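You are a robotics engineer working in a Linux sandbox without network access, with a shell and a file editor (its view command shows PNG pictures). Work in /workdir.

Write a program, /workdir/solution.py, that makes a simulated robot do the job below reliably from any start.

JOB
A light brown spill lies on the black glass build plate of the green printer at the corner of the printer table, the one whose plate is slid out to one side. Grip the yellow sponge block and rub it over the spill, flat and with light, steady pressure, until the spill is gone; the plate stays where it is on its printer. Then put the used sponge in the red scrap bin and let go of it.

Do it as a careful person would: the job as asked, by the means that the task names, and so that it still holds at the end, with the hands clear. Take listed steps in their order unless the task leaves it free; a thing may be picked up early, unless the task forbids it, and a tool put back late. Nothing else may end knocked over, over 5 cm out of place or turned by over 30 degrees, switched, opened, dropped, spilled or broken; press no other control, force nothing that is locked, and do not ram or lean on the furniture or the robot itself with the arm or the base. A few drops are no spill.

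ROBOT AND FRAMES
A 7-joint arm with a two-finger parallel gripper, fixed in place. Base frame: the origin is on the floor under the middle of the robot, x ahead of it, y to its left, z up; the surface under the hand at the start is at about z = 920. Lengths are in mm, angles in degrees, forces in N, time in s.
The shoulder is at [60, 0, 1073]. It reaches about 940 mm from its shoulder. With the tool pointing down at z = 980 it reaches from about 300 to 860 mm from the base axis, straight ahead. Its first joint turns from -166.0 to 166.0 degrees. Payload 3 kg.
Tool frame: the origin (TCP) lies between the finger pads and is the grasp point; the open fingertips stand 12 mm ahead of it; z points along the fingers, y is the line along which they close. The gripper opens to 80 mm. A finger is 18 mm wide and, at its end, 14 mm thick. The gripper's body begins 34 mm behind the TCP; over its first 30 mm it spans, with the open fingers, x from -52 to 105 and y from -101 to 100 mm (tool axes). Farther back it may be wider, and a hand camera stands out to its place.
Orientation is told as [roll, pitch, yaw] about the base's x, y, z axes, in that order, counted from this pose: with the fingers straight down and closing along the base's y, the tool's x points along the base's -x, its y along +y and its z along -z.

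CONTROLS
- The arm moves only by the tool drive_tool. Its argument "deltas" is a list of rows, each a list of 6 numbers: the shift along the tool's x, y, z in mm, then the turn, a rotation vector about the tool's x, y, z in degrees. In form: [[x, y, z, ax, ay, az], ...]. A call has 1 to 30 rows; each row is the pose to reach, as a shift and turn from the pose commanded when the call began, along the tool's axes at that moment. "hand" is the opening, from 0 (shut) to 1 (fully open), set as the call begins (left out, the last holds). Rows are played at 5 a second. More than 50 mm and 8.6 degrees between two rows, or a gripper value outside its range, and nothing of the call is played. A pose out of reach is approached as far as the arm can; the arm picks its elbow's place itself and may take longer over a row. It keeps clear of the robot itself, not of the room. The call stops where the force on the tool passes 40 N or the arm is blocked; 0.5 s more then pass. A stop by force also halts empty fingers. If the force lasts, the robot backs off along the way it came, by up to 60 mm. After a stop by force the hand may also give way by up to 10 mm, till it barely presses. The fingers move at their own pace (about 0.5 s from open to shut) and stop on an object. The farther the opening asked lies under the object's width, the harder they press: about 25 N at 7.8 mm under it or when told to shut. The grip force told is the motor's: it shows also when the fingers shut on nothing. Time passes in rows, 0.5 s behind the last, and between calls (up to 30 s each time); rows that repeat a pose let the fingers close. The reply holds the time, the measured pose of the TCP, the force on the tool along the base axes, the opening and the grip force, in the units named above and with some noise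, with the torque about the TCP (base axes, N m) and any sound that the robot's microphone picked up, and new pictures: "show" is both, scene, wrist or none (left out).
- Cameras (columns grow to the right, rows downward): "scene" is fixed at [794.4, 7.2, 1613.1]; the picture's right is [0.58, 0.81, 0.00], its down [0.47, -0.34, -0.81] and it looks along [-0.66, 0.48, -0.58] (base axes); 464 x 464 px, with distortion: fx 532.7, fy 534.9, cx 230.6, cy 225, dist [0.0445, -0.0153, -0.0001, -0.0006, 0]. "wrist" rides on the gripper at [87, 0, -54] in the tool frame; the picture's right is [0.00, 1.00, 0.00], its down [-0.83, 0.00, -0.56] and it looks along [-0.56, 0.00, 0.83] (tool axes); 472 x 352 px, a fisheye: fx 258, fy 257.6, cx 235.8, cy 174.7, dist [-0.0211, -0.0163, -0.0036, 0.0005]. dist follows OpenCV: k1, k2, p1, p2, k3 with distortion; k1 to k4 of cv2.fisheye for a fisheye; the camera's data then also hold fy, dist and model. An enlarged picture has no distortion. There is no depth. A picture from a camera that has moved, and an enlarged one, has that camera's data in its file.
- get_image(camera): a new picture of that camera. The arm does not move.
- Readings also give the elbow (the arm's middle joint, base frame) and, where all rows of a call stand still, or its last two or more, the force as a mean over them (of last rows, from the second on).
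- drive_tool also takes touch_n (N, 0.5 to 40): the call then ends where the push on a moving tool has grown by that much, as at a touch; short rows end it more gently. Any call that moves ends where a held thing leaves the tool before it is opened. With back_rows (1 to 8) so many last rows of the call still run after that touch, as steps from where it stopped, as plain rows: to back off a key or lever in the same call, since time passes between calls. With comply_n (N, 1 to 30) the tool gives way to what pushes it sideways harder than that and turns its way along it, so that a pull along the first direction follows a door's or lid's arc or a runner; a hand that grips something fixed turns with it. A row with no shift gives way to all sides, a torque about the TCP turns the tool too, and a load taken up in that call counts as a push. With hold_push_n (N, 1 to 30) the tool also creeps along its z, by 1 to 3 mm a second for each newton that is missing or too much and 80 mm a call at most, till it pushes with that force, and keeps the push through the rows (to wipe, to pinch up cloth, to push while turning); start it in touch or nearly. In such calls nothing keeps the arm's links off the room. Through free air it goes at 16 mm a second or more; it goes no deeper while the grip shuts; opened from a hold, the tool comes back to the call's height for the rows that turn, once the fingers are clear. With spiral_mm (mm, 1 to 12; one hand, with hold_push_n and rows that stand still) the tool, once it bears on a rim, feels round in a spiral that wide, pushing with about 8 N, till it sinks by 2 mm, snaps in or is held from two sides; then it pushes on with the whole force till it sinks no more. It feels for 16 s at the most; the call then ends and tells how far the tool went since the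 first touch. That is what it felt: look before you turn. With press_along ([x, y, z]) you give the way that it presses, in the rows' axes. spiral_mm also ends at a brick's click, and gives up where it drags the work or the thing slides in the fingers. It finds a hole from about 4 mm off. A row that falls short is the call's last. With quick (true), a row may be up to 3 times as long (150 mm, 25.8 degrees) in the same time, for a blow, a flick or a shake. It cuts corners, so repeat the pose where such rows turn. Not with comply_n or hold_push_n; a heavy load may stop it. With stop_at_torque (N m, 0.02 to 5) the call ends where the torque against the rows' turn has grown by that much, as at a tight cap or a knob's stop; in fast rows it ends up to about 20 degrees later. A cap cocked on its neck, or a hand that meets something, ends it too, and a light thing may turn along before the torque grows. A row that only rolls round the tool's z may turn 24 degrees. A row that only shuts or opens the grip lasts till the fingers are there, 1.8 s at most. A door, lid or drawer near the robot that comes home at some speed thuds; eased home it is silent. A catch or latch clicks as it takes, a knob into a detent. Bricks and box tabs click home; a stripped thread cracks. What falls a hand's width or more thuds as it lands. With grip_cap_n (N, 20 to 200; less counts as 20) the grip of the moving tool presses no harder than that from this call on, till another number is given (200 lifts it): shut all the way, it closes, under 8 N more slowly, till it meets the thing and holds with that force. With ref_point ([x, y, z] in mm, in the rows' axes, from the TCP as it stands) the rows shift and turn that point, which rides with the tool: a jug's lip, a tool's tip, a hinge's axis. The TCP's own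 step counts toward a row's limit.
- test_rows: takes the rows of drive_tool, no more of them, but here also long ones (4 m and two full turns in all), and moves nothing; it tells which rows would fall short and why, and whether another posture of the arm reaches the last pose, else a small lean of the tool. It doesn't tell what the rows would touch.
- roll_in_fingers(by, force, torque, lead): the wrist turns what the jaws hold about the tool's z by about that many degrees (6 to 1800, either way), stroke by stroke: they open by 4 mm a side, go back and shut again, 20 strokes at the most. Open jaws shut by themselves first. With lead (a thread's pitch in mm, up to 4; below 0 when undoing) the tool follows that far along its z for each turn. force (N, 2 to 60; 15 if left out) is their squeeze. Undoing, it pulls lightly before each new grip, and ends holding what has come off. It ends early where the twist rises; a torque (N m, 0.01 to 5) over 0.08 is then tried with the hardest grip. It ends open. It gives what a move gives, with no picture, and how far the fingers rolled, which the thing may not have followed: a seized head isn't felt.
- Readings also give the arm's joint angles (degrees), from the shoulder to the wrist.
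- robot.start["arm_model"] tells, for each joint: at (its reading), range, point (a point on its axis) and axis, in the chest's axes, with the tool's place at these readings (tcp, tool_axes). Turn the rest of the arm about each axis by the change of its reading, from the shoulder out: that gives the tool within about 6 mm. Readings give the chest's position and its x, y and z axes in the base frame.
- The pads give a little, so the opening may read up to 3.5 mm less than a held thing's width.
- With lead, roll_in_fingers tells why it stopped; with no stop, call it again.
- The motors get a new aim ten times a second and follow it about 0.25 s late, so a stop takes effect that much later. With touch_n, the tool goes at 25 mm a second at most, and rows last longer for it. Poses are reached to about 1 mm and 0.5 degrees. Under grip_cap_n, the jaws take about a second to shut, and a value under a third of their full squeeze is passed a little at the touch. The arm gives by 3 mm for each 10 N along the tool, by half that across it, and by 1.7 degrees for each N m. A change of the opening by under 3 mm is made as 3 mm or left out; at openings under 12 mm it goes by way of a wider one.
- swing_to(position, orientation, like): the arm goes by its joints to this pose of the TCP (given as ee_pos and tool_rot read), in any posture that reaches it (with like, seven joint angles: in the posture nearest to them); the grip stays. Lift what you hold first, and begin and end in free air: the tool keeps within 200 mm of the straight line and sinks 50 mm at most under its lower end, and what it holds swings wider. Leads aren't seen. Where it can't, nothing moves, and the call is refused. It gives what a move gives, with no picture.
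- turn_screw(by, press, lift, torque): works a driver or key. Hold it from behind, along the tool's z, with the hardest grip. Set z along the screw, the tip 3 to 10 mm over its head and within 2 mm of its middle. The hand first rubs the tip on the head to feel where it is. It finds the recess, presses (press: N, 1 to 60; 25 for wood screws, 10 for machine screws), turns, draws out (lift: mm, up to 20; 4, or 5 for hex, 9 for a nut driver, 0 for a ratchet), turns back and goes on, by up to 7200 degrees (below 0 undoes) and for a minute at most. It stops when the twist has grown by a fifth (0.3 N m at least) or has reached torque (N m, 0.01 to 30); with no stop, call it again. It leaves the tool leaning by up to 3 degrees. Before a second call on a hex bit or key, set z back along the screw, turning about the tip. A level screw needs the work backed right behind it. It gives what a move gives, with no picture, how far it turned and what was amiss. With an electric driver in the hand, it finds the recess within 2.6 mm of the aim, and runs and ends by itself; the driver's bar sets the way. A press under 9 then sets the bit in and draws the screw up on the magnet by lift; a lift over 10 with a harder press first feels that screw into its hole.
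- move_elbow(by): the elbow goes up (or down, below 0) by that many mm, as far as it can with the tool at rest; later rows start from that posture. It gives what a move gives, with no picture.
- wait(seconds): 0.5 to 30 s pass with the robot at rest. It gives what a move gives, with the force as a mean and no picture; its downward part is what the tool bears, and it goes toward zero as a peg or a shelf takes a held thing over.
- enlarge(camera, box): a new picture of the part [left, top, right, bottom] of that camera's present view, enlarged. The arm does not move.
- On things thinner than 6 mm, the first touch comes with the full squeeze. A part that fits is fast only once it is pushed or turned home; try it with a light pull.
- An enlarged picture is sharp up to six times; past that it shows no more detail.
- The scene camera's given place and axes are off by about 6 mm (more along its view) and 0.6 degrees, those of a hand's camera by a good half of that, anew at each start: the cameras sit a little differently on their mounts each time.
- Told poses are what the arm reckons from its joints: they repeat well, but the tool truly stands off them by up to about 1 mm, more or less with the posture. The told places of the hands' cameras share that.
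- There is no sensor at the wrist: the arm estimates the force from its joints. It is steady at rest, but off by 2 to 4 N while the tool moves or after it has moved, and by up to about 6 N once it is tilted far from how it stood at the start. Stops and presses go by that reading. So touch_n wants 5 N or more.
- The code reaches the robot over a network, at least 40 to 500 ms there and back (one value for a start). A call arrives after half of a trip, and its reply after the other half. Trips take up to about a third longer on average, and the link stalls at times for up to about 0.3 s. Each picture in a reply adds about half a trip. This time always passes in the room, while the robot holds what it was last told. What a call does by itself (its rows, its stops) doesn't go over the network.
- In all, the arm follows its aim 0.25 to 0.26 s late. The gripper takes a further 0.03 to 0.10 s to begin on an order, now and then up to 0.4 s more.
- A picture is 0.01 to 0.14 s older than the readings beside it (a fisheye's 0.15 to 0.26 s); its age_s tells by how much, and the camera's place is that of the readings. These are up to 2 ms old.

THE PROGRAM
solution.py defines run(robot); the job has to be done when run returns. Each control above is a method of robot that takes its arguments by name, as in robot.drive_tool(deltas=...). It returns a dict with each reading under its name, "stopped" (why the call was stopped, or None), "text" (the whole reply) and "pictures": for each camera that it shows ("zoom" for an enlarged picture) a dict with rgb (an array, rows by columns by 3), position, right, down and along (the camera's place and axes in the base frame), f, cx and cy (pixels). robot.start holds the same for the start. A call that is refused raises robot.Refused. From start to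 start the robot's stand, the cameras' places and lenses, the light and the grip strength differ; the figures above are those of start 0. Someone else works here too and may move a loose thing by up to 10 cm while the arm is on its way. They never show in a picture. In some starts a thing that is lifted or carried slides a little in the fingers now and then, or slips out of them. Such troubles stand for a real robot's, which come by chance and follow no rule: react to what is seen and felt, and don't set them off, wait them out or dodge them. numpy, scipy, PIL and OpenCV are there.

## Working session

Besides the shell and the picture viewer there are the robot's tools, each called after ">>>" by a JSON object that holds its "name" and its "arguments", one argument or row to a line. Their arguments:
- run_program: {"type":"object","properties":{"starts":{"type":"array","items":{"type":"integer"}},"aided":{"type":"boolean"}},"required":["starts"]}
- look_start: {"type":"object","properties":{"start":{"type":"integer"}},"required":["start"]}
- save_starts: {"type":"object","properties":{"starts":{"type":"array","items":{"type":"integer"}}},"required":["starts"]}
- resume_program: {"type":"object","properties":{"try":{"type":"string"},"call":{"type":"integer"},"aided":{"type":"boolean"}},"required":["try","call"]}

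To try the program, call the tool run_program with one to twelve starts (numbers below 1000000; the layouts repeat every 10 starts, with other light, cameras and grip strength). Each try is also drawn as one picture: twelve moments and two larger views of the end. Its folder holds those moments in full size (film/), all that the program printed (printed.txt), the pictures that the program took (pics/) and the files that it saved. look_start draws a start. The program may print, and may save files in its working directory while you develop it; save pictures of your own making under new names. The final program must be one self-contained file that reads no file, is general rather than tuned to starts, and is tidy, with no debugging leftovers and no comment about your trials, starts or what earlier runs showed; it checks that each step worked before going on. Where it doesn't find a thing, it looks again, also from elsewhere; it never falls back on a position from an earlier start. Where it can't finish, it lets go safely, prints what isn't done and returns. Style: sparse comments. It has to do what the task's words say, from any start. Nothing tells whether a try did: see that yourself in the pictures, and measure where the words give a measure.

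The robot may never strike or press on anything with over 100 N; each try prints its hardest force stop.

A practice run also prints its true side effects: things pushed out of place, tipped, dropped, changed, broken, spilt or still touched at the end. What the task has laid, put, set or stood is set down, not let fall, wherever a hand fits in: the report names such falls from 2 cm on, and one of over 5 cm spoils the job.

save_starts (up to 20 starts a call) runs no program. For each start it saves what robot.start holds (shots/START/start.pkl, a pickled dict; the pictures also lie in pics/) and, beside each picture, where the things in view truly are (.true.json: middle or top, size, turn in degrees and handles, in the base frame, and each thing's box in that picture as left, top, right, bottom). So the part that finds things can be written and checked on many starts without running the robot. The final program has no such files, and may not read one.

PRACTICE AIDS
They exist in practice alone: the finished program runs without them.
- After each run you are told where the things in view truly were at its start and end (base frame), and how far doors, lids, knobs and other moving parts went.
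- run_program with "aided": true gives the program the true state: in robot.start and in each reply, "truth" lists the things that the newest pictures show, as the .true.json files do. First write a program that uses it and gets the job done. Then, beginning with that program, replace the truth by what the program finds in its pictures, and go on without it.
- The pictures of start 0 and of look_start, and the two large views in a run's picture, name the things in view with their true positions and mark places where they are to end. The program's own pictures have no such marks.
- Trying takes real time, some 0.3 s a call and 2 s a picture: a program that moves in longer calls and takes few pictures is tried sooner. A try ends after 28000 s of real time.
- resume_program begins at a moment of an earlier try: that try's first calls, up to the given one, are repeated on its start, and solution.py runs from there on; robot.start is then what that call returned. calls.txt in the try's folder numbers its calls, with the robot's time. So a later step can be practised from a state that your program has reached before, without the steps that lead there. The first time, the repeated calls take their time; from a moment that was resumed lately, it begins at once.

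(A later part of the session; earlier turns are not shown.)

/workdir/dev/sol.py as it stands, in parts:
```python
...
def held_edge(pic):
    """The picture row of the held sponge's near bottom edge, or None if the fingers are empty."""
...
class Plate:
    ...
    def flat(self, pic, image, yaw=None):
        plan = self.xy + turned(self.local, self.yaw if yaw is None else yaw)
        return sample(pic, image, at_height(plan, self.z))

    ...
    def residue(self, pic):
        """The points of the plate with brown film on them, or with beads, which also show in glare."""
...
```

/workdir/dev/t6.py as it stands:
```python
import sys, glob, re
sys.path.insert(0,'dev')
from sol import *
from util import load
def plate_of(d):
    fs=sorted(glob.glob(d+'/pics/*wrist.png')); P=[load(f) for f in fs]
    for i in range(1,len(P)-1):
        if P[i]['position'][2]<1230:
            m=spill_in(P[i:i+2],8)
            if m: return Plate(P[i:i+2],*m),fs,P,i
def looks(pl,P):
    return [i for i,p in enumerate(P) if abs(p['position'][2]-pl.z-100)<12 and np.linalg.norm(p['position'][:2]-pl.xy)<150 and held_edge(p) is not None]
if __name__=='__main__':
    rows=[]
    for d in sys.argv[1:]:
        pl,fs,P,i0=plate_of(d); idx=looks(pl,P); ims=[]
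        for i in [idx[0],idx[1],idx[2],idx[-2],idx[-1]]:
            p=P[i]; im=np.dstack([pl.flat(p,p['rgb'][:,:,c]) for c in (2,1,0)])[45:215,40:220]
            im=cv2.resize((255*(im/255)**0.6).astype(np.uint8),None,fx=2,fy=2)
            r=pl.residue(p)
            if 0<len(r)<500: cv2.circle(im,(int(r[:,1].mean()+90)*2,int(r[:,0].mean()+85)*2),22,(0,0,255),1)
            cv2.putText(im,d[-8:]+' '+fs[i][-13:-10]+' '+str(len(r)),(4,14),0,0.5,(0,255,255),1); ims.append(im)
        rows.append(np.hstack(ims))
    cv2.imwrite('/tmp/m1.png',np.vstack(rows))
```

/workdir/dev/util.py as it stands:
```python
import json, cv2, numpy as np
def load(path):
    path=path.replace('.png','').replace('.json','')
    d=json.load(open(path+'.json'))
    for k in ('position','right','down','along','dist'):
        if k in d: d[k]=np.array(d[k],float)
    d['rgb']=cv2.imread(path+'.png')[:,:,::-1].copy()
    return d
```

View /tmp/m1.png

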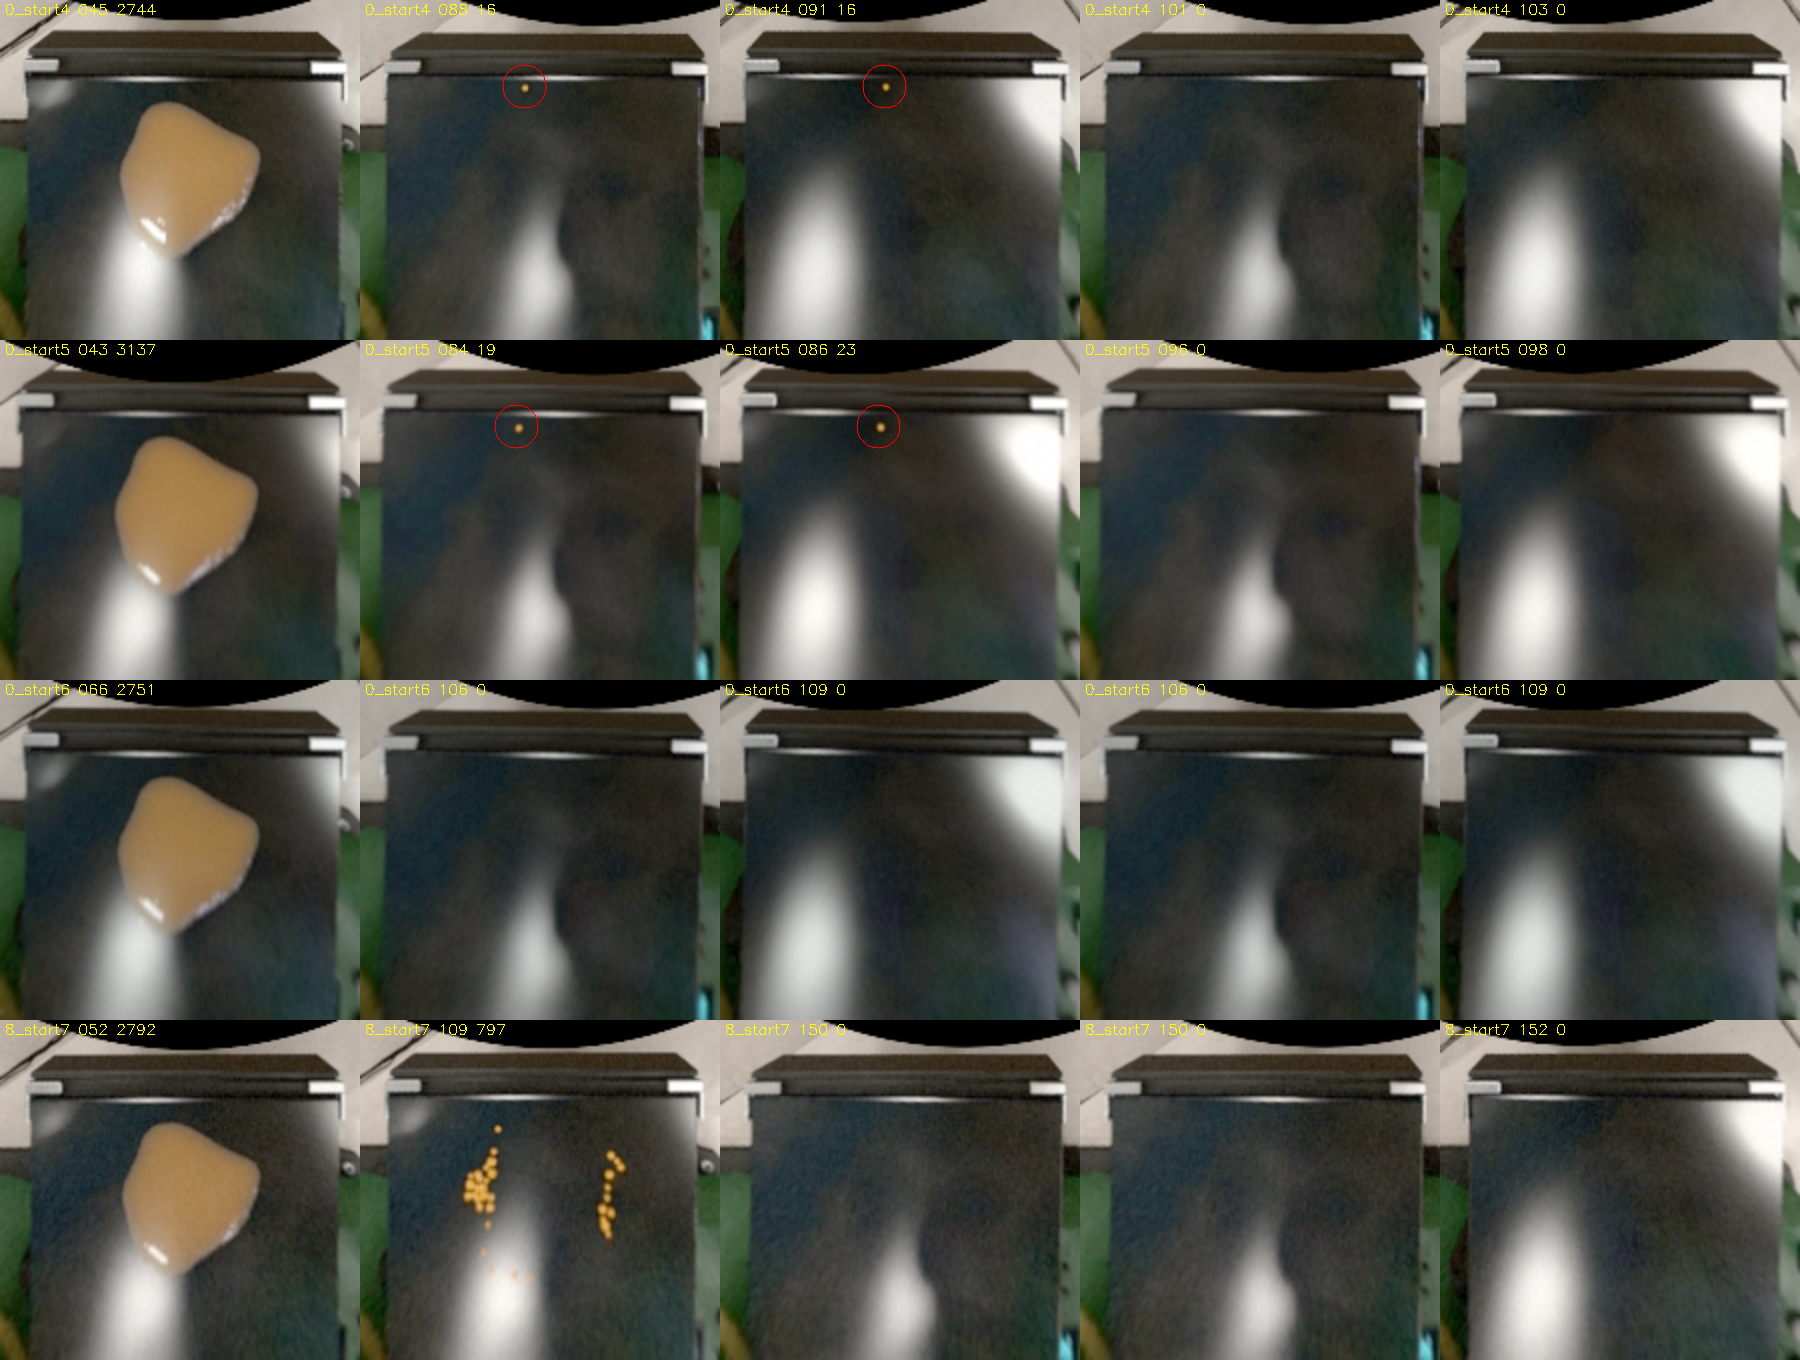

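>>> {"name": "run_program", "arguments": {
  "starts": [1040,20341,512,77773,3004,615,90106,4447,128,999999,250001,63]
}}

```text
start 1040: the program ran to its end; ended at 246 s after 137 calls; force stops 0; side effects: none; picture: runs/021_start1040/film.png
truly, at the start (base frame, mm): sponge middle [60.0, 890.0, 934.0]; scrap bin top [100.0, 460.0, 924.0], turned 0.0 degrees; scrap bin middle [100.0, 460.0, 955.0], turned 0.0 degrees; filament tangle middle [101.0, 455.0, 931.0], turned 47.0 degrees; memory stick middle [497.0, 547.0, 977.0], turned -125.0 degrees; printer one feed wheel middle [606.0, 530.0, 1108.0], turned to -0.0 degrees (shut 0.0, open 360.0); printer one idler lever middle [624.0, 532.0, 1130.0], turned to -0.0 degrees (shut 0.0, open 50.0); printer one print button middle [528.0, 575.0, 960.0], slid to -0.0 (shut 0.0, open 3.0); glass build plate middle [586.0, 452.0, 988.0], turned -125.0 degrees; printer one bed middle [586.0, 452.0, 981.0], slid to 75.0 (shut 0.0, open 75.0); microfibre cloth middle [92.0, 703.0, 921.0], its own corners [[-1.0, 593.0, 921.0], [196.0, 608.0, 921.0], [182.0, 806.0, 921.0], [-15.0, 791.0, 921.0]], 100% lying open; printer one home button middle [544.0, 598.0, 960.0], slid to -0.0 (shut 0.0, open 3.0)
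truly, at the end (base frame, mm): sponge middle [99.0, 479.0, 953.0]; scrap bin top [100.0, 460.0, 924.0], turned 0.0 degrees; scrap bin middle [100.0, 460.0, 955.0], turned 0.0 degrees; filament tangle middle [102.0, 455.0, 931.0], turned 46.0 degrees; curved visor middle [-133.0, 628.0, 1010.0], turned -4.0 degrees; microfibre cloth middle [92.0, 703.0, 921.0], its own corners [[-1.0, 593.0, 921.0], [196.0, 608.0, 921.0], [182.0, 806.0, 921.0], [-15.0, 791.0, 921.0]], 100% lying open; headband middle [-130.0, 669.0, 926.0], turned -4.0 degrees; bed glue dauber middle [-70.0, 850.0, 972.0], turned 0.0 degrees; memory stick middle [497.0, 547.0, 977.0], turned -125.0 degrees
truly, parts that move: printer one feed wheel turns from 0 (shut) to 360 (open) degrees: -0 at the start, -0 to -0 on the way, -0 at the end; printer one idler lever turns from 0 (shut) to 50 (open) degrees: -0 at the start, -0 to -0 on the way, -0 at the end; printer one print button slides from 0 (shut) to 3 (open) mm: -0 at the start, -0 to -0 on the way, -0 at the end; printer one bed slides from 0 (shut) to 75 (open) mm: 75 at the start, 75 to 75 on the way, 75 at the end; printer one home button slides from 0 (shut) to 3 (open) mm: -0 at the start, -0 to -0 on the way, -0 at the end; printer one arm slides from 0 (shut) to 62 (open) mm: -0 at the start, -0 to -0 on the way, -0 at the end; printer one lift carriage slides from 0 (shut) to 40 (open) mm: 40 at the start, 40 to 40 on the way, 40 at the end; printer one heat button slides from 0 (shut) to 3 (open) mm: -0 at the start, -0 to -0 on the way, -0 at the end
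The spill is wiped up.
The sponge is in the scrap bin.

start 20341: the program ran to its end; ended at 186 s after 101 calls; force stops 0; side effects: none; picture: runs/021_start20341/film.png
truly, at the start (base frame, mm): sponge middle [160.0, 840.0, 934.0]; scrap bin top [200.0, 410.0, 924.0], turned 0.0 degrees; printer one feed wheel middle [706.0, 480.0, 1108.0], turned to -0.0 degrees (shut 0.0, open 360.0); printer one idler lever middle [724.0, 482.0, 1130.0], turned to -0.0 degrees (shut 0.0, open 50.0); glass build plate middle [686.0, 402.0, 988.0], turned -125.0 degrees; filament spool middle [825.0, 329.0, 1280.0], turned 145.0 degrees; scrap bin middle [200.0, 410.0, 955.0], turned 0.0 degrees; memory stick middle [597.0, 497.0, 977.0], turned -125.0 degrees; printer one bed middle [686.0, 402.0, 981.0], slid to 75.0 (shut 0.0, open 75.0); filament tangle middle [201.0, 405.0, 931.0], turned 47.0 degrees; printer one arm middle [816.0, 356.0, 1105.0], slid to -0.0 (shut 0.0, open 62.0)
truly, at the end (base frame, mm): sponge middle [206.0, 429.0, 953.0]; scrap bin top [200.0, 410.0, 924.0], turned 0.0 degrees; scrap bin middle [200.0, 410.0, 955.0], turned 0.0 degrees; filament tangle middle [202.0, 405.0, 931.0], turned 47.0 degrees; curved visor middle [-33.0, 578.0, 1010.0], turned -4.0 degrees; microfibre cloth middle [192.0, 653.0, 921.0], its own corners [[99.0, 543.0, 921.0], [296.0, 558.0, 921.0], [282.0, 756.0, 921.0], [85.0, 741.0, 921.0]], 100% lying open; headband middle [-30.0, 619.0, 926.0], turned -4.0 degrees; memory stick middle [597.0, 497.0, 977.0], turned -125.0 degrees; bed glue dauber middle [30.0, 800.0, 972.0], turned 0.0 degrees
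truly, parts that move: printer one feed wheel turns from 0 (shut) to 360 (open) degrees: -0 at the start, -0 to -0 on the way, -0 at the end; printer one idler lever turns from 0 (shut) to 50 (open) degrees: -0 at the start, -0 to -0 on the way, -0 at the end; printer one bed slides from 0 (shut) to 75 (open) mm: 75 at the start, 75 to 75 on the way, 75 at the end; printer one arm slides from 0 (shut) to 62 (open) mm: -0 at the start, -0 to -0 on the way, -0 at the end; printer one lift carriage slides from 0 (shut) to 40 (open) mm: 40 at the start, 40 to 40 on the way, 40 at the end; printer one print button slides from 0 (shut) to 3 (open) mm: -0 at the start, -0 to -0 on the way, -0 at the end; printer one home button slides from 0 (shut) to 3 (open) mm: -0 at the start, -0 to -0 on the way, -0 at the end; printer one heat button slides from 0 (shut) to 3 (open) mm: -0 at the start, -0 to -0 on the way, -0 at the end
The spill is wiped up.
The sponge is in the scrap bin.

start 512: the program ran to its end; ended at 162 s after 82 calls; force stops 0; side effects: none; picture: runs/021_start512/film.png
truly, at the start (base frame, mm): sponge middle [110.0, 840.0, 934.0]; scrap bin top [150.0, 410.0, 924.0], turned 0.0 degrees; curved visor middle [-83.0, 578.0, 1010.0], turned -4.0 degrees; scrap bin middle [150.0, 410.0, 955.0], turned 0.0 degrees; filament tangle middle [151.0, 405.0, 931.0], turned 47.0 degrees; microfibre cloth middle [142.0, 653.0, 921.0], its own corners [[49.0, 543.0, 921.0], [246.0, 558.0, 921.0], [232.0, 756.0, 921.0], [35.0, 741.0, 921.0]], 100% lying open; headband middle [-80.0, 619.0, 926.0], turned -4.0 degrees; curved visor middle [-258.0, 598.0, 1010.0], turned 3.0 degrees
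truly, at the end (base frame, mm): sponge middle [153.0, 427.0, 953.0]; scrap bin top [150.0, 410.0, 924.0], turned 0.0 degrees; scrap bin middle [150.0, 410.0, 955.0], turned 0.0 degrees; filament tangle middle [152.0, 406.0, 931.0], turned 46.0 degrees; curved visor middle [-83.0, 578.0, 1010.0], turned -4.0 degrees; microfibre cloth middle [142.0, 653.0, 921.0], its own corners [[49.0, 543.0, 921.0], [246.0, 558.0, 921.0], [232.0, 756.0, 921.0], [35.0, 741.0, 921.0]], 100% lying open; headband middle [-80.0, 619.0, 926.0], turned -4.0 degrees; memory stick middle [547.0, 497.0, 977.0], turned -125.0 degrees; bed glue dauber middle [-20.0, 800.0, 972.0], turned 0.0 degrees
truly, parts that move: printer one feed wheel turns from 0 (shut) to 360 (open) degrees: -0 at the start, -0 to -0 on the way, -0 at the end; printer one idler lever turns from 0 (shut) to 50 (open) degrees: -0 at the start, -0 to -0 on the way, -0 at the end; printer one arm slides from 0 (shut) to 62 (open) mm: -0 at the start, -0 to -0 on the way, -0 at the end; printer one bed slides from 0 (shut) to 75 (open) mm: 75 at the start, 75 to 75 on the way, 75 at the end; printer one lift carriage slides from 0 (shut) to 40 (open) mm: 40 at the start, 40 to 40 on the way, 40 at the end; printer one print button slides from 0 (shut) to 3 (open) mm: -0 at the start, -0 to -0 on the way, -0 at the end; printer one home button slides from 0 (shut) to 3 (open) mm: -0 at the start, -0 to -0 on the way, -0 at the end; printer one heat button slides from 0 (shut) to 3 (open) mm: -0 at the start, -0 to -0 on the way, -0 at the end
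The spill is wiped up.
The sponge is in the scrap bin.

start 77773: the program ran to its end; ended at 187 s after 104 calls; force stops 0; side effects: none; picture: runs/021_start77773/film.png
truly, at the start (base frame, mm): sponge middle [60.0, 890.0, 934.0]; scrap bin top [100.0, 460.0, 924.0], turned 0.0 degrees; scrap bin middle [100.0, 460.0, 955.0], turned 0.0 degrees; filament tangle middle [101.0, 455.0, 931.0], turned 47.0 degrees; memory stick middle [497.0, 547.0, 977.0], turned -125.0 degrees; microfibre cloth middle [92.0, 703.0, 921.0], its own corners [[-1.0, 593.0, 921.0], [196.0, 608.0, 921.0], [182.0, 806.0, 921.0], [-15.0, 791.0, 921.0]], 100% lying open; printer one print button middle [528.0, 575.0, 960.0], slid to -0.0 (shut 0.0, open 3.0); printer one feed wheel middle [606.0, 530.0, 1108.0], turned to -0.0 degrees (shut 0.0, open 360.0); printer one home button middle [544.0, 598.0, 960.0], slid to -0.0 (shut 0.0, open 3.0); printer one idler lever middle [624.0, 532.0, 1130.0], turned to -0.0 degrees (shut 0.0, open 50.0); glass build plate middle [586.0, 452.0, 988.0], turned -125.0 degrees; printer one bed middle [586.0, 452.0, 981.0], slid to 75.0 (shut 0.0, open 75.0); printer one heat button middle [560.0, 621.0, 960.0], slid to -0.0 (shut 0.0, open 3.0); curved visor middle [-133.0, 628.0, 1010.0], turned -4.0 degrees
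truly, at the end (base frame, mm): sponge middle [104.0, 474.0, 953.0]; scrap bin top [100.0, 460.0, 924.0], turned 0.0 degrees; scrap bin middle [100.0, 460.0, 955.0], turned 0.0 degrees; filament tangle middle [102.0, 456.0, 931.0], turned 46.0 degrees; curved visor middle [-133.0, 628.0, 1010.0], turned -4.0 degrees; microfibre cloth middle [92.0, 703.0, 921.0], its own corners [[-1.0, 593.0, 921.0], [196.0, 608.0, 921.0], [182.0, 806.0, 921.0], [-15.0, 791.0, 921.0]], 100% lying open; headband middle [-130.0, 669.0, 926.0], turned -4.0 degrees; memory stick middle [497.0, 547.0, 977.0], turned -125.0 degrees; bed glue dauber middle [-70.0, 850.0, 972.0], turned 0.0 degrees
truly, parts that move: printer one print button slides from 0 (shut) to 3 (open) mm: -0 at the start, -0 to -0 on the way, -0 at the end; printer one feed wheel turns from 0 (shut) to 360 (open) degrees: -0 at the start, -0 to -0 on the way, -0 at the end; printer one home button slides from 0 (shut) to 3 (open) mm: -0 at the start, -0 to -0 on the way, -0 at the end; printer one idler lever turns from 0 (shut) to 50 (open) degrees: -0 at the start, -0 to -0 on the way, -0 at the end; printer one bed slides from 0 (shut) to 75 (open) mm: 75 at the start, 75 to 75 on the way, 75 at the end; printer one heat button slides from 0 (shut) to 3 (open) mm: -0 at the start, -0 to -0 on the way, -0 at the end; printer one arm slides from 0 (shut) to 62 (open) mm: -0 at the start, -0 to -0 on the way, -0 at the end; printer one lift carriage slides from 0 (shut) to 40 (open) mm: 40 at the start, 40 to 40 on the way, 40 at the end
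The spill is wiped up.
The sponge is in the scrap bin.

start 3004: the program ran to its end; ended at 141 s after 80 calls; force stops 0; side effects: none; picture: runs/021_start3004/film.png
truly, at the start (base frame, mm): sponge middle [160.0, 840.0, 934.0]; scrap bin top [200.0, 410.0, 924.0], turned 0.0 degrees; curved visor middle [-33.0, 578.0, 1010.0], turned -4.0 degrees; scrap bin middle [200.0, 410.0, 955.0], turned 0.0 degrees; filament tangle middle [201.0, 405.0, 931.0], turned 47.0 degrees; headband middle [-30.0, 619.0, 926.0], turned -4.0 degrees; microfibre cloth middle [192.0, 653.0, 921.0], its own corners [[99.0, 543.0, 921.0], [296.0, 558.0, 921.0], [282.0, 756.0, 921.0], [85.0, 741.0, 921.0]], 100% lying open; curved visor middle [-208.0, 598.0, 1010.0], turned 3.0 degrees
truly, at the end (base frame, mm): sponge middle [203.0, 429.0, 953.0]; scrap bin top [200.0, 410.0, 924.0], turned 0.0 degrees; scrap bin middle [200.0, 410.0, 955.0], turned 0.0 degrees; filament tangle middle [201.0, 405.0, 931.0], turned 47.0 degrees; curved visor middle [-33.0, 578.0, 1010.0], turned -4.0 degrees; microfibre cloth middle [192.0, 653.0, 921.0], its own corners [[99.0, 543.0, 921.0], [296.0, 558.0, 921.0], [282.0, 756.0, 921.0], [85.0, 741.0, 921.0]], 100% lying open; headband middle [-30.0, 619.0, 926.0], turned -4.0 degrees; memory stick middle [597.0, 497.0, 977.0], turned -125.0 degrees; bed glue dauber middle [30.0, 800.0, 972.0], turned 0.0 degrees
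truly, parts that move: printer one feed wheel turns from 0 (shut) to 360 (open) degrees: -0 at the start, -0 to -0 on the way, -0 at the end; printer one idler lever turns from 0 (shut) to 50 (open) degrees: -0 at the start, -0 to -0 on the way, -0 at the end; printer one arm slides from 0 (shut) to 62 (open) mm: -0 at the start, -0 to -0 on the way, -0 at the end; printer one bed slides from 0 (shut) to 75 (open) mm: 75 at the start, 75 to 75 on the way, 75 at the end; printer one lift carriage slides from 0 (shut) to 40 (open) mm: 40 at the start, 40 to 40 on the way, 40 at the end; printer one print button slides from 0 (shut) to 3 (open) mm: -0 at the start, -0 to -0 on the way, -0 at the end; printer one home button slides from 0 (shut) to 3 (open) mm: -0 at the start, -0 to -0 on the way, -0 at the end; printer one heat button slides from 0 (shut) to 3 (open) mm: -0 at the start, -0 to -0 on the way, -0 at the end
The spill is wiped up.
The sponge is in the scrap bin.

start 615: the program ran to its end; ended at 146 s after 80 calls; force stops 0; side effects: none; picture: runs/021_start615/film.png
truly, at the start (base frame, mm): sponge middle [110.0, 840.0, 934.0]; scrap bin top [150.0, 410.0, 924.0], turned 0.0 degrees; scrap bin middle [150.0, 410.0, 955.0], turned 0.0 degrees; filament tangle middle [151.0, 405.0, 931.0], turned 47.0 degrees; memory stick middle [547.0, 497.0, 977.0], turned -125.0 degrees; glass build plate middle [636.0, 402.0, 988.0], turned -125.0 degrees; printer one feed wheel middle [656.0, 480.0, 1108.0], turned to -0.0 degrees (shut 0.0, open 360.0); printer one bed middle [636.0, 402.0, 981.0], slid to 75.0 (shut 0.0, open 75.0); printer one idler lever middle [674.0, 482.0, 1130.0], turned to -0.0 degrees (shut 0.0, open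 50.0); printer one print button middle [578.0, 525.0, 960.0], slid to -0.0 (shut 0.0, open 3.0)
truly, at the end (base frame, mm): sponge middle [154.0, 425.0, 953.0]; scrap bin top [150.0, 410.0, 924.0], turned 0.0 degrees; scrap bin middle [150.0, 410.0, 955.0], turned 0.0 degrees; filament tangle middle [152.0, 405.0, 931.0], turned 46.0 degrees; curved visor middle [-83.0, 578.0, 1010.0], turned -4.0 degrees; microfibre cloth middle [142.0, 653.0, 921.0], its own corners [[49.0, 543.0, 921.0], [246.0, 558.0, 921.0], [232.0, 756.0, 921.0], [35.0, 741.0, 921.0]], 100% lying open; headband middle [-80.0, 619.0, 926.0], turned -4.0 degrees; memory stick middle [547.0, 497.0, 977.0], turned -125.0 degrees; bed glue dauber middle [-20.0, 800.0, 972.0], turned 0.0 degrees
truly, parts that move: printer one feed wheel turns from 0 (shut) to 360 (open) degrees: -0 at the start, -0 to -0 on the way, -0 at the end; printer one bed slides from 0 (shut) to 75 (open) mm: 75 at the start, 75 to 75 on the way, 75 at the end; printer one idler lever turns from 0 (shut) to 50 (open) degrees: -0 at the start, -0 to -0 on the way, -0 at the end; printer one print button slides from 0 (shut) to 3 (open) mm: -0 at the start, -0 to -0 on the way, -0 at the end; printer one arm slides from 0 (shut) to 62 (open) mm: -0 at the start, -0 to -0 on the way, -0 at the end; printer one lift carriage slides from 0 (shut) to 40 (open) mm: 40 at the start, 40 to 40 on the way, 40 at the end; printer one home button slides from 0 (shut) to 3 (open) mm: -0 at the start, -0 to -0 on the way, -0 at the end; printer one heat button slides from 0 (shut) to 3 (open) mm: -0 at the start, -0 to -0 on the way, -0 at the end
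The spill is wiped up.
The sponge is in the scrap bin.

start 90106: the program ran to its end; ended at 187 s after 98 calls; force stops 0; side effects: none; picture: runs/021_start90106/film.png
truly, at the start (base frame, mm): sponge middle [60.0, 890.0, 934.0]; scrap bin top [100.0, 460.0, 924.0], turned 0.0 degrees; scrap bin middle [100.0, 460.0, 955.0], turned 0.0 degrees; filament tangle middle [101.0, 455.0, 931.0], turned 47.0 degrees; curved visor middle [-133.0, 628.0, 1010.0], turned -4.0 degrees; microfibre cloth middle [92.0, 703.0, 921.0], its own corners [[-1.0, 593.0, 921.0], [196.0, 608.0, 921.0], [182.0, 806.0, 921.0], [-15.0, 791.0, 921.0]], 100% lying open
truly, at the end (base frame, mm): sponge middle [105.0, 473.0, 953.0]; scrap bin top [100.0, 460.0, 924.0], turned 0.0 degrees; scrap bin middle [100.0, 460.0, 955.0], turned 0.0 degrees; filament tangle middle [102.0, 456.0, 931.0], turned 46.0 degrees; curved visor middle [-133.0, 628.0, 1010.0], turned -4.0 degrees; microfibre cloth middle [92.0, 703.0, 921.0], its own corners [[-1.0, 593.0, 921.0], [196.0, 608.0, 921.0], [182.0, 806.0, 921.0], [-15.0, 791.0, 921.0]], 100% lying open; headband middle [-130.0, 669.0, 926.0], turned -4.0 degrees; memory stick middle [497.0, 547.0, 977.0], turned -125.0 degrees; bed glue dauber middle [-70.0, 850.0, 972.0], turned 0.0 degrees
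truly, parts that move: printer one feed wheel turns from 0 (shut) to 360 (open) degrees: -0 at the start, -0 to -0 on the way, -0 at the end; printer one idler lever turns from 0 (shut) to 50 (open) degrees: -0 at the start, -0 to -0 on the way, -0 at the end; printer one bed slides from 0 (shut) to 75 (open) mm: 75 at the start, 75 to 75 on the way, 75 at the end; printer one arm slides from 0 (shut) to 62 (open) mm: -0 at the start, -0 to -0 on the way, -0 at the end; printer one lift carriage slides from 0 (shut) to 40 (open) mm: 40 at the start, 40 to 40 on the way, 40 at the end; printer one print button slides from 0 (shut) to 3 (open) mm: -0 at the start, -0 to -0 on the way, -0 at the end; printer one home button slides from 0 (shut) to 3 (open) mm: -0 at the start, -0 to -0 on the way, -0 at the end; printer one power switch turns from 0 (shut) to 50 (open) degrees: 50 at the start, 50 to 50 on the way, 50 at the end
The spill is wiped up.
The sponge is in the scrap bin.

start 4447: the program ran to its end; ended at 157 s after 82 calls; force stops 0; side effects: none; picture: runs/021_start4447/film.png
truly, at the start (base frame, mm): sponge middle [160.0, 840.0, 934.0]; scrap bin top [200.0, 410.0, 924.0], turned 0.0 degrees; curved visor middle [-33.0, 578.0, 1010.0], turned -4.0 degrees; scrap bin middle [200.0, 410.0, 955.0], turned 0.0 degrees; filament tangle middle [201.0, 405.0, 931.0], turned 47.0 degrees; microfibre cloth middle [192.0, 653.0, 921.0], its own corners [[99.0, 543.0, 921.0], [296.0, 558.0, 921.0], [282.0, 756.0, 921.0], [85.0, 741.0, 921.0]], 100% lying open; headband middle [-30.0, 619.0, 926.0], turned -4.0 degrees; bed glue dauber middle [30.0, 800.0, 972.0], turned 0.0 degrees; curved visor middle [-208.0, 598.0, 1010.0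], turned 3.0 degrees; glue dish middle [30.0, 800.0, 926.0], turned 0.0 degrees
truly, at the end (base frame, mm): sponge middle [206.0, 425.0, 953.0]; scrap bin top [200.0, 410.0, 924.0], turned 0.0 degrees; scrap bin middle [200.0, 410.0, 955.0], turned 0.0 degrees; filament tangle middle [201.0, 405.0, 931.0], turned 46.0 degrees; curved visor middle [-33.0, 578.0, 1010.0], turned -4.0 degrees; microfibre cloth middle [192.0, 653.0, 921.0], its own corners [[99.0, 543.0, 921.0], [296.0, 558.0, 921.0], [282.0, 756.0, 921.0], [85.0, 741.0, 921.0]], 100% lying open; headband middle [-30.0, 619.0, 926.0], turned -4.0 degrees; memory stick middle [597.0, 497.0, 977.0], turned -125.0 degrees; bed glue dauber middle [30.0, 800.0, 972.0], turned 0.0 degrees
truly, parts that move: printer one feed wheel turns from 0 (shut) to 360 (open) degrees: -0 at the start, -0 to -0 on the way, -0 at the end; printer one idler lever turns from 0 (shut) to 50 (open) degrees: -0 at the start, -0 to -0 on the way, -0 at the end; printer one arm slides from 0 (shut) to 62 (open) mm: -0 at the start, -0 to -0 on the way, -0 at the end; printer one bed slides from 0 (shut) to 75 (open) mm: 75 at the start, 75 to 75 on the way, 75 at the end; printer one lift carriage slides from 0 (shut) to 40 (open) mm: 40 at the start, 40 to 40 on the way, 40 at the end; printer one print button slides from 0 (shut) to 3 (open) mm: -0 at the start, -0 to -0 on the way, -0 at the end; printer one home button slides from 0 (shut) to 3 (open) mm: -0 at the start, -0 to -0 on the way, -0 at the end; printer one heat button slides from 0 (shut) to 3 (open) mm: -0 at the start, -0 to -0 on the way, -0 at the end
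The spill is wiped up.
The sponge is in the scrap bin.

start 128: the program ran to its end; ended at 149 s after 89 calls; force stops 0; side effects: none; picture: runs/021_start128/film.png
truly, at the start (base frame, mm): sponge middle [110.0, 840.0, 934.0]; scrap bin top [150.0, 410.0, 924.0], turned 0.0 degrees; scrap bin middle [150.0, 410.0, 955.0], turned 0.0 degrees; filament tangle middle [151.0, 405.0, 931.0], turned 47.0 degrees; printer one feed wheel middle [656.0, 480.0, 1108.0], turned to -0.0 degrees (shut 0.0, open 360.0); memory stick middle [547.0, 497.0, 977.0], turned -125.0 degrees
truly, at the end (base frame, mm): sponge middle [156.0, 426.0, 953.0]; scrap bin top [150.0, 410.0, 924.0], turned 0.0 degrees; scrap bin middle [150.0, 410.0, 955.0], turned 0.0 degrees; filament tangle middle [152.0, 406.0, 931.0], turned 46.0 degrees; curved visor middle [-83.0, 578.0, 1010.0], turned -4.0 degrees; microfibre cloth middle [142.0, 653.0, 921.0], its own corners [[49.0, 543.0, 921.0], [246.0, 558.0, 921.0], [232.0, 756.0, 921.0], [35.0, 741.0, 921.0]], 100% lying open; headband middle [-80.0, 619.0, 926.0], turned -4.0 degrees; memory stick middle [547.0, 497.0, 977.0], turned -125.0 degrees; bed glue dauber middle [-20.0, 800.0, 972.0], turned 0.0 degrees
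truly, parts that move: printer one feed wheel turns from 0 (shut) to 360 (open) degrees: -0 at the start, -0 to -0 on the way, -0 at the end; printer one idler lever turns from 0 (shut) to 50 (open) degrees: -0 at the start, -0 to -0 on the way, -0 at the end; printer one arm slides from 0 (shut) to 62 (open) mm: -0 at the start, -0 to -0 on the way, -0 at the end; printer one bed slides from 0 (shut) to 75 (open) mm: 75 at the start, 75 to 75 on the way, 75 at the end; printer one lift carriage slides from 0 (shut) to 40 (open) mm: 40 at the start, 40 to 40 on the way, 40 at the end; printer one print button slides from 0 (shut) to 3 (open) mm: -0 at the start, -0 to -0 on the way, -0 at the end; printer one home button slides from 0 (shut) to 3 (open) mm: -0 at the start, -0 to -0 on the way, -0 at the end; printer one heat button slides from 0 (shut) to 3 (open) mm: -0 at the start, -0 to -0 on the way, -0 at the end
The spill is wiped up.
The sponge is in the scrap bin.

start 999999: the program ran to its end; ended at 173 s after 99 calls; force stops 0; side effects: none; picture: runs/021_start999999/film.png
truly, at the start (base frame, mm): sponge middle [60.0, 890.0, 934.0]; scrap bin top [100.0, 460.0, 924.0], turned 0.0 degrees; printer one feed wheel middle [606.0, 530.0, 1108.0], turned to -0.0 degrees (shut 0.0, open 360.0); filament spool middle [725.0, 379.0, 1280.0], turned 145.0 degrees; printer one idler lever middle [624.0, 532.0, 1130.0], turned to -0.0 degrees (shut 0.0, open 50.0); glass build plate middle [586.0, 452.0, 988.0], turned -125.0 degrees; printer one bed middle [586.0, 452.0, 981.0], slid to 75.0 (shut 0.0, open 75.0); printer one arm middle [716.0, 406.0, 1105.0], slid to -0.0 (shut 0.0, open 62.0); memory stick middle [497.0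, 547.0, 977.0], turned -125.0 degrees; printer one lift carriage middle [744.0, 407.0, 1106.0], slid to 40.0 (shut 0.0, open 40.0); printer one print button middle [528.0, 575.0, 960.0], slid to -0.0 (shut 0.0, open 3.0); printer one home button middle [544.0, 598.0, 960.0], slid to -0.0 (shut 0.0, open 3.0); scrap bin middle [100.0, 460.0, 955.0], turned 0.0 degrees
truly, at the end (base frame, mm): sponge middle [101.0, 474.0, 953.0]; scrap bin top [100.0, 460.0, 924.0], turned 0.0 degrees; scrap bin middle [100.0, 460.0, 955.0], turned 0.0 degrees; filament tangle middle [102.0, 456.0, 931.0], turned 46.0 degrees; curved visor middle [-133.0, 628.0, 1010.0], turned -4.0 degrees; microfibre cloth middle [92.0, 703.0, 921.0], its own corners [[-1.0, 593.0, 921.0], [196.0, 608.0, 921.0], [182.0, 806.0, 921.0], [-15.0, 791.0, 921.0]], 100% lying open; headband middle [-130.0, 669.0, 926.0], turned -4.0 degrees; memory stick middle [497.0, 547.0, 977.0], turned -125.0 degrees; bed glue dauber middle [-70.0, 850.0, 972.0], turned 0.0 degrees
truly, parts that move: printer one feed wheel turns from 0 (shut) to 360 (open) degrees: -0 at the start, -0 to -0 on the way, -0 at the end; printer one idler lever turns from 0 (shut) to 50 (open) degrees: -0 at the start, -0 to -0 on the way, -0 at the end; printer one bed slides from 0 (shut) to 75 (open) mm: 75 at the start, 75 to 75 on the way, 75 at the end; printer one arm slides from 0 (shut) to 62 (open) mm: -0 at the start, -0 to -0 on the way, -0 at the end; printer one lift carriage slides from 0 (shut) to 40 (open) mm: 40 at the start, 40 to 40 on the way, 40 at the end; printer one print button slides from 0 (shut) to 3 (open) mm: -0 at the start, -0 to -0 on the way, -0 at the end; printer one home button slides from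 0 (shut) to 3 (open) mm: -0 at the start, -0 to -0 on the way, -0 at the end; printer one heat button slides from 0 (shut) to 3 (open) mm: -0 at the start, -0 to -0 on the way, -0 at the end
The spill is wiped up.
The sponge is in the scrap bin.

start 250001: the program ran to its end; ended at 161 s after 86 calls; force stops 0; side effects: none; picture: runs/021_start250001/film.png
truly, at the start (base frame, mm): sponge middle [160.0, 840.0, 934.0]; scrap bin top [200.0, 410.0, 924.0], turned 0.0 degrees; scrap bin middle [200.0, 410.0, 955.0], turned 0.0 degrees; filament tangle middle [201.0, 405.0, 931.0], turned 47.0 degrees; microfibre cloth middle [192.0, 653.0, 921.0], its own corners [[99.0, 543.0, 921.0], [296.0, 558.0, 921.0], [282.0, 756.0, 921.0], [85.0, 741.0, 921.0]], 100% lying open; curved visor middle [-33.0, 578.0, 1010.0], turned -4.0 degrees; memory stick middle [597.0, 497.0, 977.0], turned -125.0 degrees; headband middle [-30.0, 619.0, 926.0], turned -4.0 degrees
truly, at the end (base frame, mm): sponge middle [204.0, 427.0, 953.0]; scrap bin top [200.0, 410.0, 924.0], turned 0.0 degrees; scrap bin middle [200.0, 410.0, 955.0], turned 0.0 degrees; filament tangle middle [201.0, 405.0, 931.0], turned 46.0 degrees; curved visor middle [-33.0, 578.0, 1010.0], turned -4.0 degrees; microfibre cloth middle [192.0, 653.0, 921.0], its own corners [[99.0, 543.0, 921.0], [296.0, 558.0, 921.0], [282.0, 756.0, 921.0], [85.0, 741.0, 921.0]], 100% lying open; headband middle [-30.0, 619.0, 926.0], turned -4.0 degrees; memory stick middle [597.0, 497.0, 977.0], turned -125.0 degrees; bed glue dauber middle [30.0, 800.0, 972.0], turned 0.0 degrees
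truly, parts that move: printer one feed wheel turns from 0 (shut) to 360 (open) degrees: -0 at the start, -0 to -0 on the way, -0 at the end; printer one idler lever turns from 0 (shut) to 50 (open) degrees: -0 at the start, -0 to -0 on the way, -0 at the end; printer one bed slides from 0 (shut) to 75 (open) mm: 75 at the start, 75 to 75 on the way, 75 at the end; printer one arm slides from 0 (shut) to 62 (open) mm: -0 at the start, -0 to -0 on the way, -0 at the end; printer one lift carriage slides from 0 (shut) to 40 (open) mm: 40 at the start, 40 to 40 on the way, 40 at the end; printer one print button slides from 0 (shut) to 3 (open) mm: -0 at the start, -0 to -0 on the way, -0 at the end; printer one home button slides from 0 (shut) to 3 (open) mm: -0 at the start, -0 to -0 on the way, -0 at the end; printer one heat button slides from 0 (shut) to 3 (open) mm: -0 at the start, -0 to -0 on the way, -0 at the end
The spill is wiped up.
The sponge is in the scrap bin.

start 63: the program ran to its end; ended at 163 s after 104 calls; force stops 0; side effects: none; picture: runs/021_start63/film.png
truly, at the start (base frame, mm): sponge middle [60.0, 890.0, 934.0]; scrap bin top [100.0, 460.0, 924.0], turned 0.0 degrees; scrap bin middle [100.0, 460.0, 955.0], turned 0.0 degrees; filament tangle middle [101.0, 455.0, 931.0], turned 47.0 degrees; memory stick middle [497.0, 547.0, 977.0], turned -125.0 degrees; printer one feed wheel middle [606.0, 530.0, 1108.0], turned to -0.0 degrees (shut 0.0, open 360.0); printer one idler lever middle [624.0, 532.0, 1130.0], turned to -0.0 degrees (shut 0.0, open 50.0); glass build plate middle [586.0, 452.0, 988.0], turned -125.0 degrees; printer one bed middle [586.0, 452.0, 981.0], slid to 75.0 (shut 0.0, open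 75.0)
truly, at the end (base frame, mm): sponge middle [104.0, 476.0, 953.0]; scrap bin top [100.0, 460.0, 924.0], turned 0.0 degrees; scrap bin middle [100.0, 460.0, 955.0], turned 0.0 degrees; filament tangle middle [102.0, 456.0, 931.0], turned 46.0 degrees; curved visor middle [-133.0, 628.0, 1010.0], turned -4.0 degrees; microfibre cloth middle [92.0, 703.0, 921.0], its own corners [[-1.0, 593.0, 921.0], [196.0, 608.0, 921.0], [182.0, 806.0, 921.0], [-15.0, 791.0, 921.0]], 100% lying open; headband middle [-130.0, 669.0, 926.0], turned -4.0 degrees; memory stick middle [497.0, 547.0, 977.0], turned -125.0 degrees; bed glue dauber middle [-70.0, 850.0, 972.0], turned 0.0 degrees
truly, parts that move: printer one feed wheel turns from 0 (shut) to 360 (open) degrees: -0 at the start, -0 to -0 on the way, -0 at the end; printer one idler lever turns from 0 (shut) to 50 (open) degrees: -0 at the start, -0 to -0 on the way, -0 at the end; printer one bed slides from 0 (shut) to 75 (open) mm: 75 at the start, 75 to 75 on the way, 75 at the end; printer one arm slides from 0 (shut) to 62 (open) mm: -0 at the start, -0 to -0 on the way, -0 at the end; printer one lift carriage slides from 0 (shut) to 40 (open) mm: 40 at the start, 40 to 40 on the way, 40 at the end; printer one print button slides from 0 (shut) to 3 (open) mm: -0 at the start, -0 to -0 on the way, -0 at the end; printer one home button slides from 0 (shut) to 3 (open) mm: -0 at the start, -0 to -0 on the way, -0 at the end; printer one heat button slides from 0 (shut) to 3 (open) mm: -0 at the start, -0 to -0 on the way, -0 at the end
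The spill is wiped up.
The sponge is in the scrap bin.
```

```bash
cd /workdir; cat > dev/t12.py <<'E'
import sys; sys.path.insert(0,'dev')
from t6 import *
tiles=[]
for d in sys.argv[1:]:
    pl,fs,P,i0=plate_of(d); idx=looks(pl,P); ims=[]
    for i in [idx[0],idx[-2],idx[-1]]:
        p=P[i]; im=np.dstack([pl.flat(p,p['rgb'][:,:,c]) for c in (2,1,0)])[40:230,35:225]
        im=cv2.resize((255*(im/255)**0.6).astype(np.uint8),None,fx=1.5,fy=1.5)
        cv2.putText(im,d.split('start')[1]+' #'+fs[i][-13:-10],(4,14),0,0.5,(0,255,255),1); ims.append(im)
    tiles.append(np.hstack(ims))
    print(d, 'looks',len(idx),'residue',[len(pl.residue(P[i])) for i in idx[1:]],'edges',[round(held_edge(P[i])) for i in idx])
if len(tiles)%2: tiles.append(0*tiles[0])
cv2.imwrite('/tmp/m1.png',np.vstack([np.hstack(tiles[i:i+2]) for i in range(0,len(tiles),2)]))
E
python3 dev/t12.py runs/021_start*
```

```text
runs/021_start1040 looks 3 residue [0, 0] edges [196, 196, 196]
runs/021_start128 looks 3 residue [0, 0] edges [206, 207, 208]
runs/021_start20341 looks 5 residue [35, 39, 0, 0] edges [218, 219, 219, 219, 221]
runs/021_start250001 looks 3 residue [0, 0] edges [190, 193, 192]
runs/021_start3004 looks 3 residue [0, 0] edges [197, 199, 197]
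runs/021_start4447 looks 3 residue [0, 0] edges [206, 208, 210]
runs/021_start512 looks 3 residue [0, 0] edges [199, 199, 199]
runs/021_start615 looks 3 residue [0, 0] edges [191, 194, 193]
runs/021_start63 looks 3 residue [0, 0] edges [202, 201, 201]
runs/021_start77773 looks 3 residue [0, 0] edges [179, 181, 181]
runs/021_start90106 looks 3 residue [0, 0] edges [188, 191, 190]
runs/021_start999999 looks 3 residue [0, 0] edges [182, 181, 182]
```

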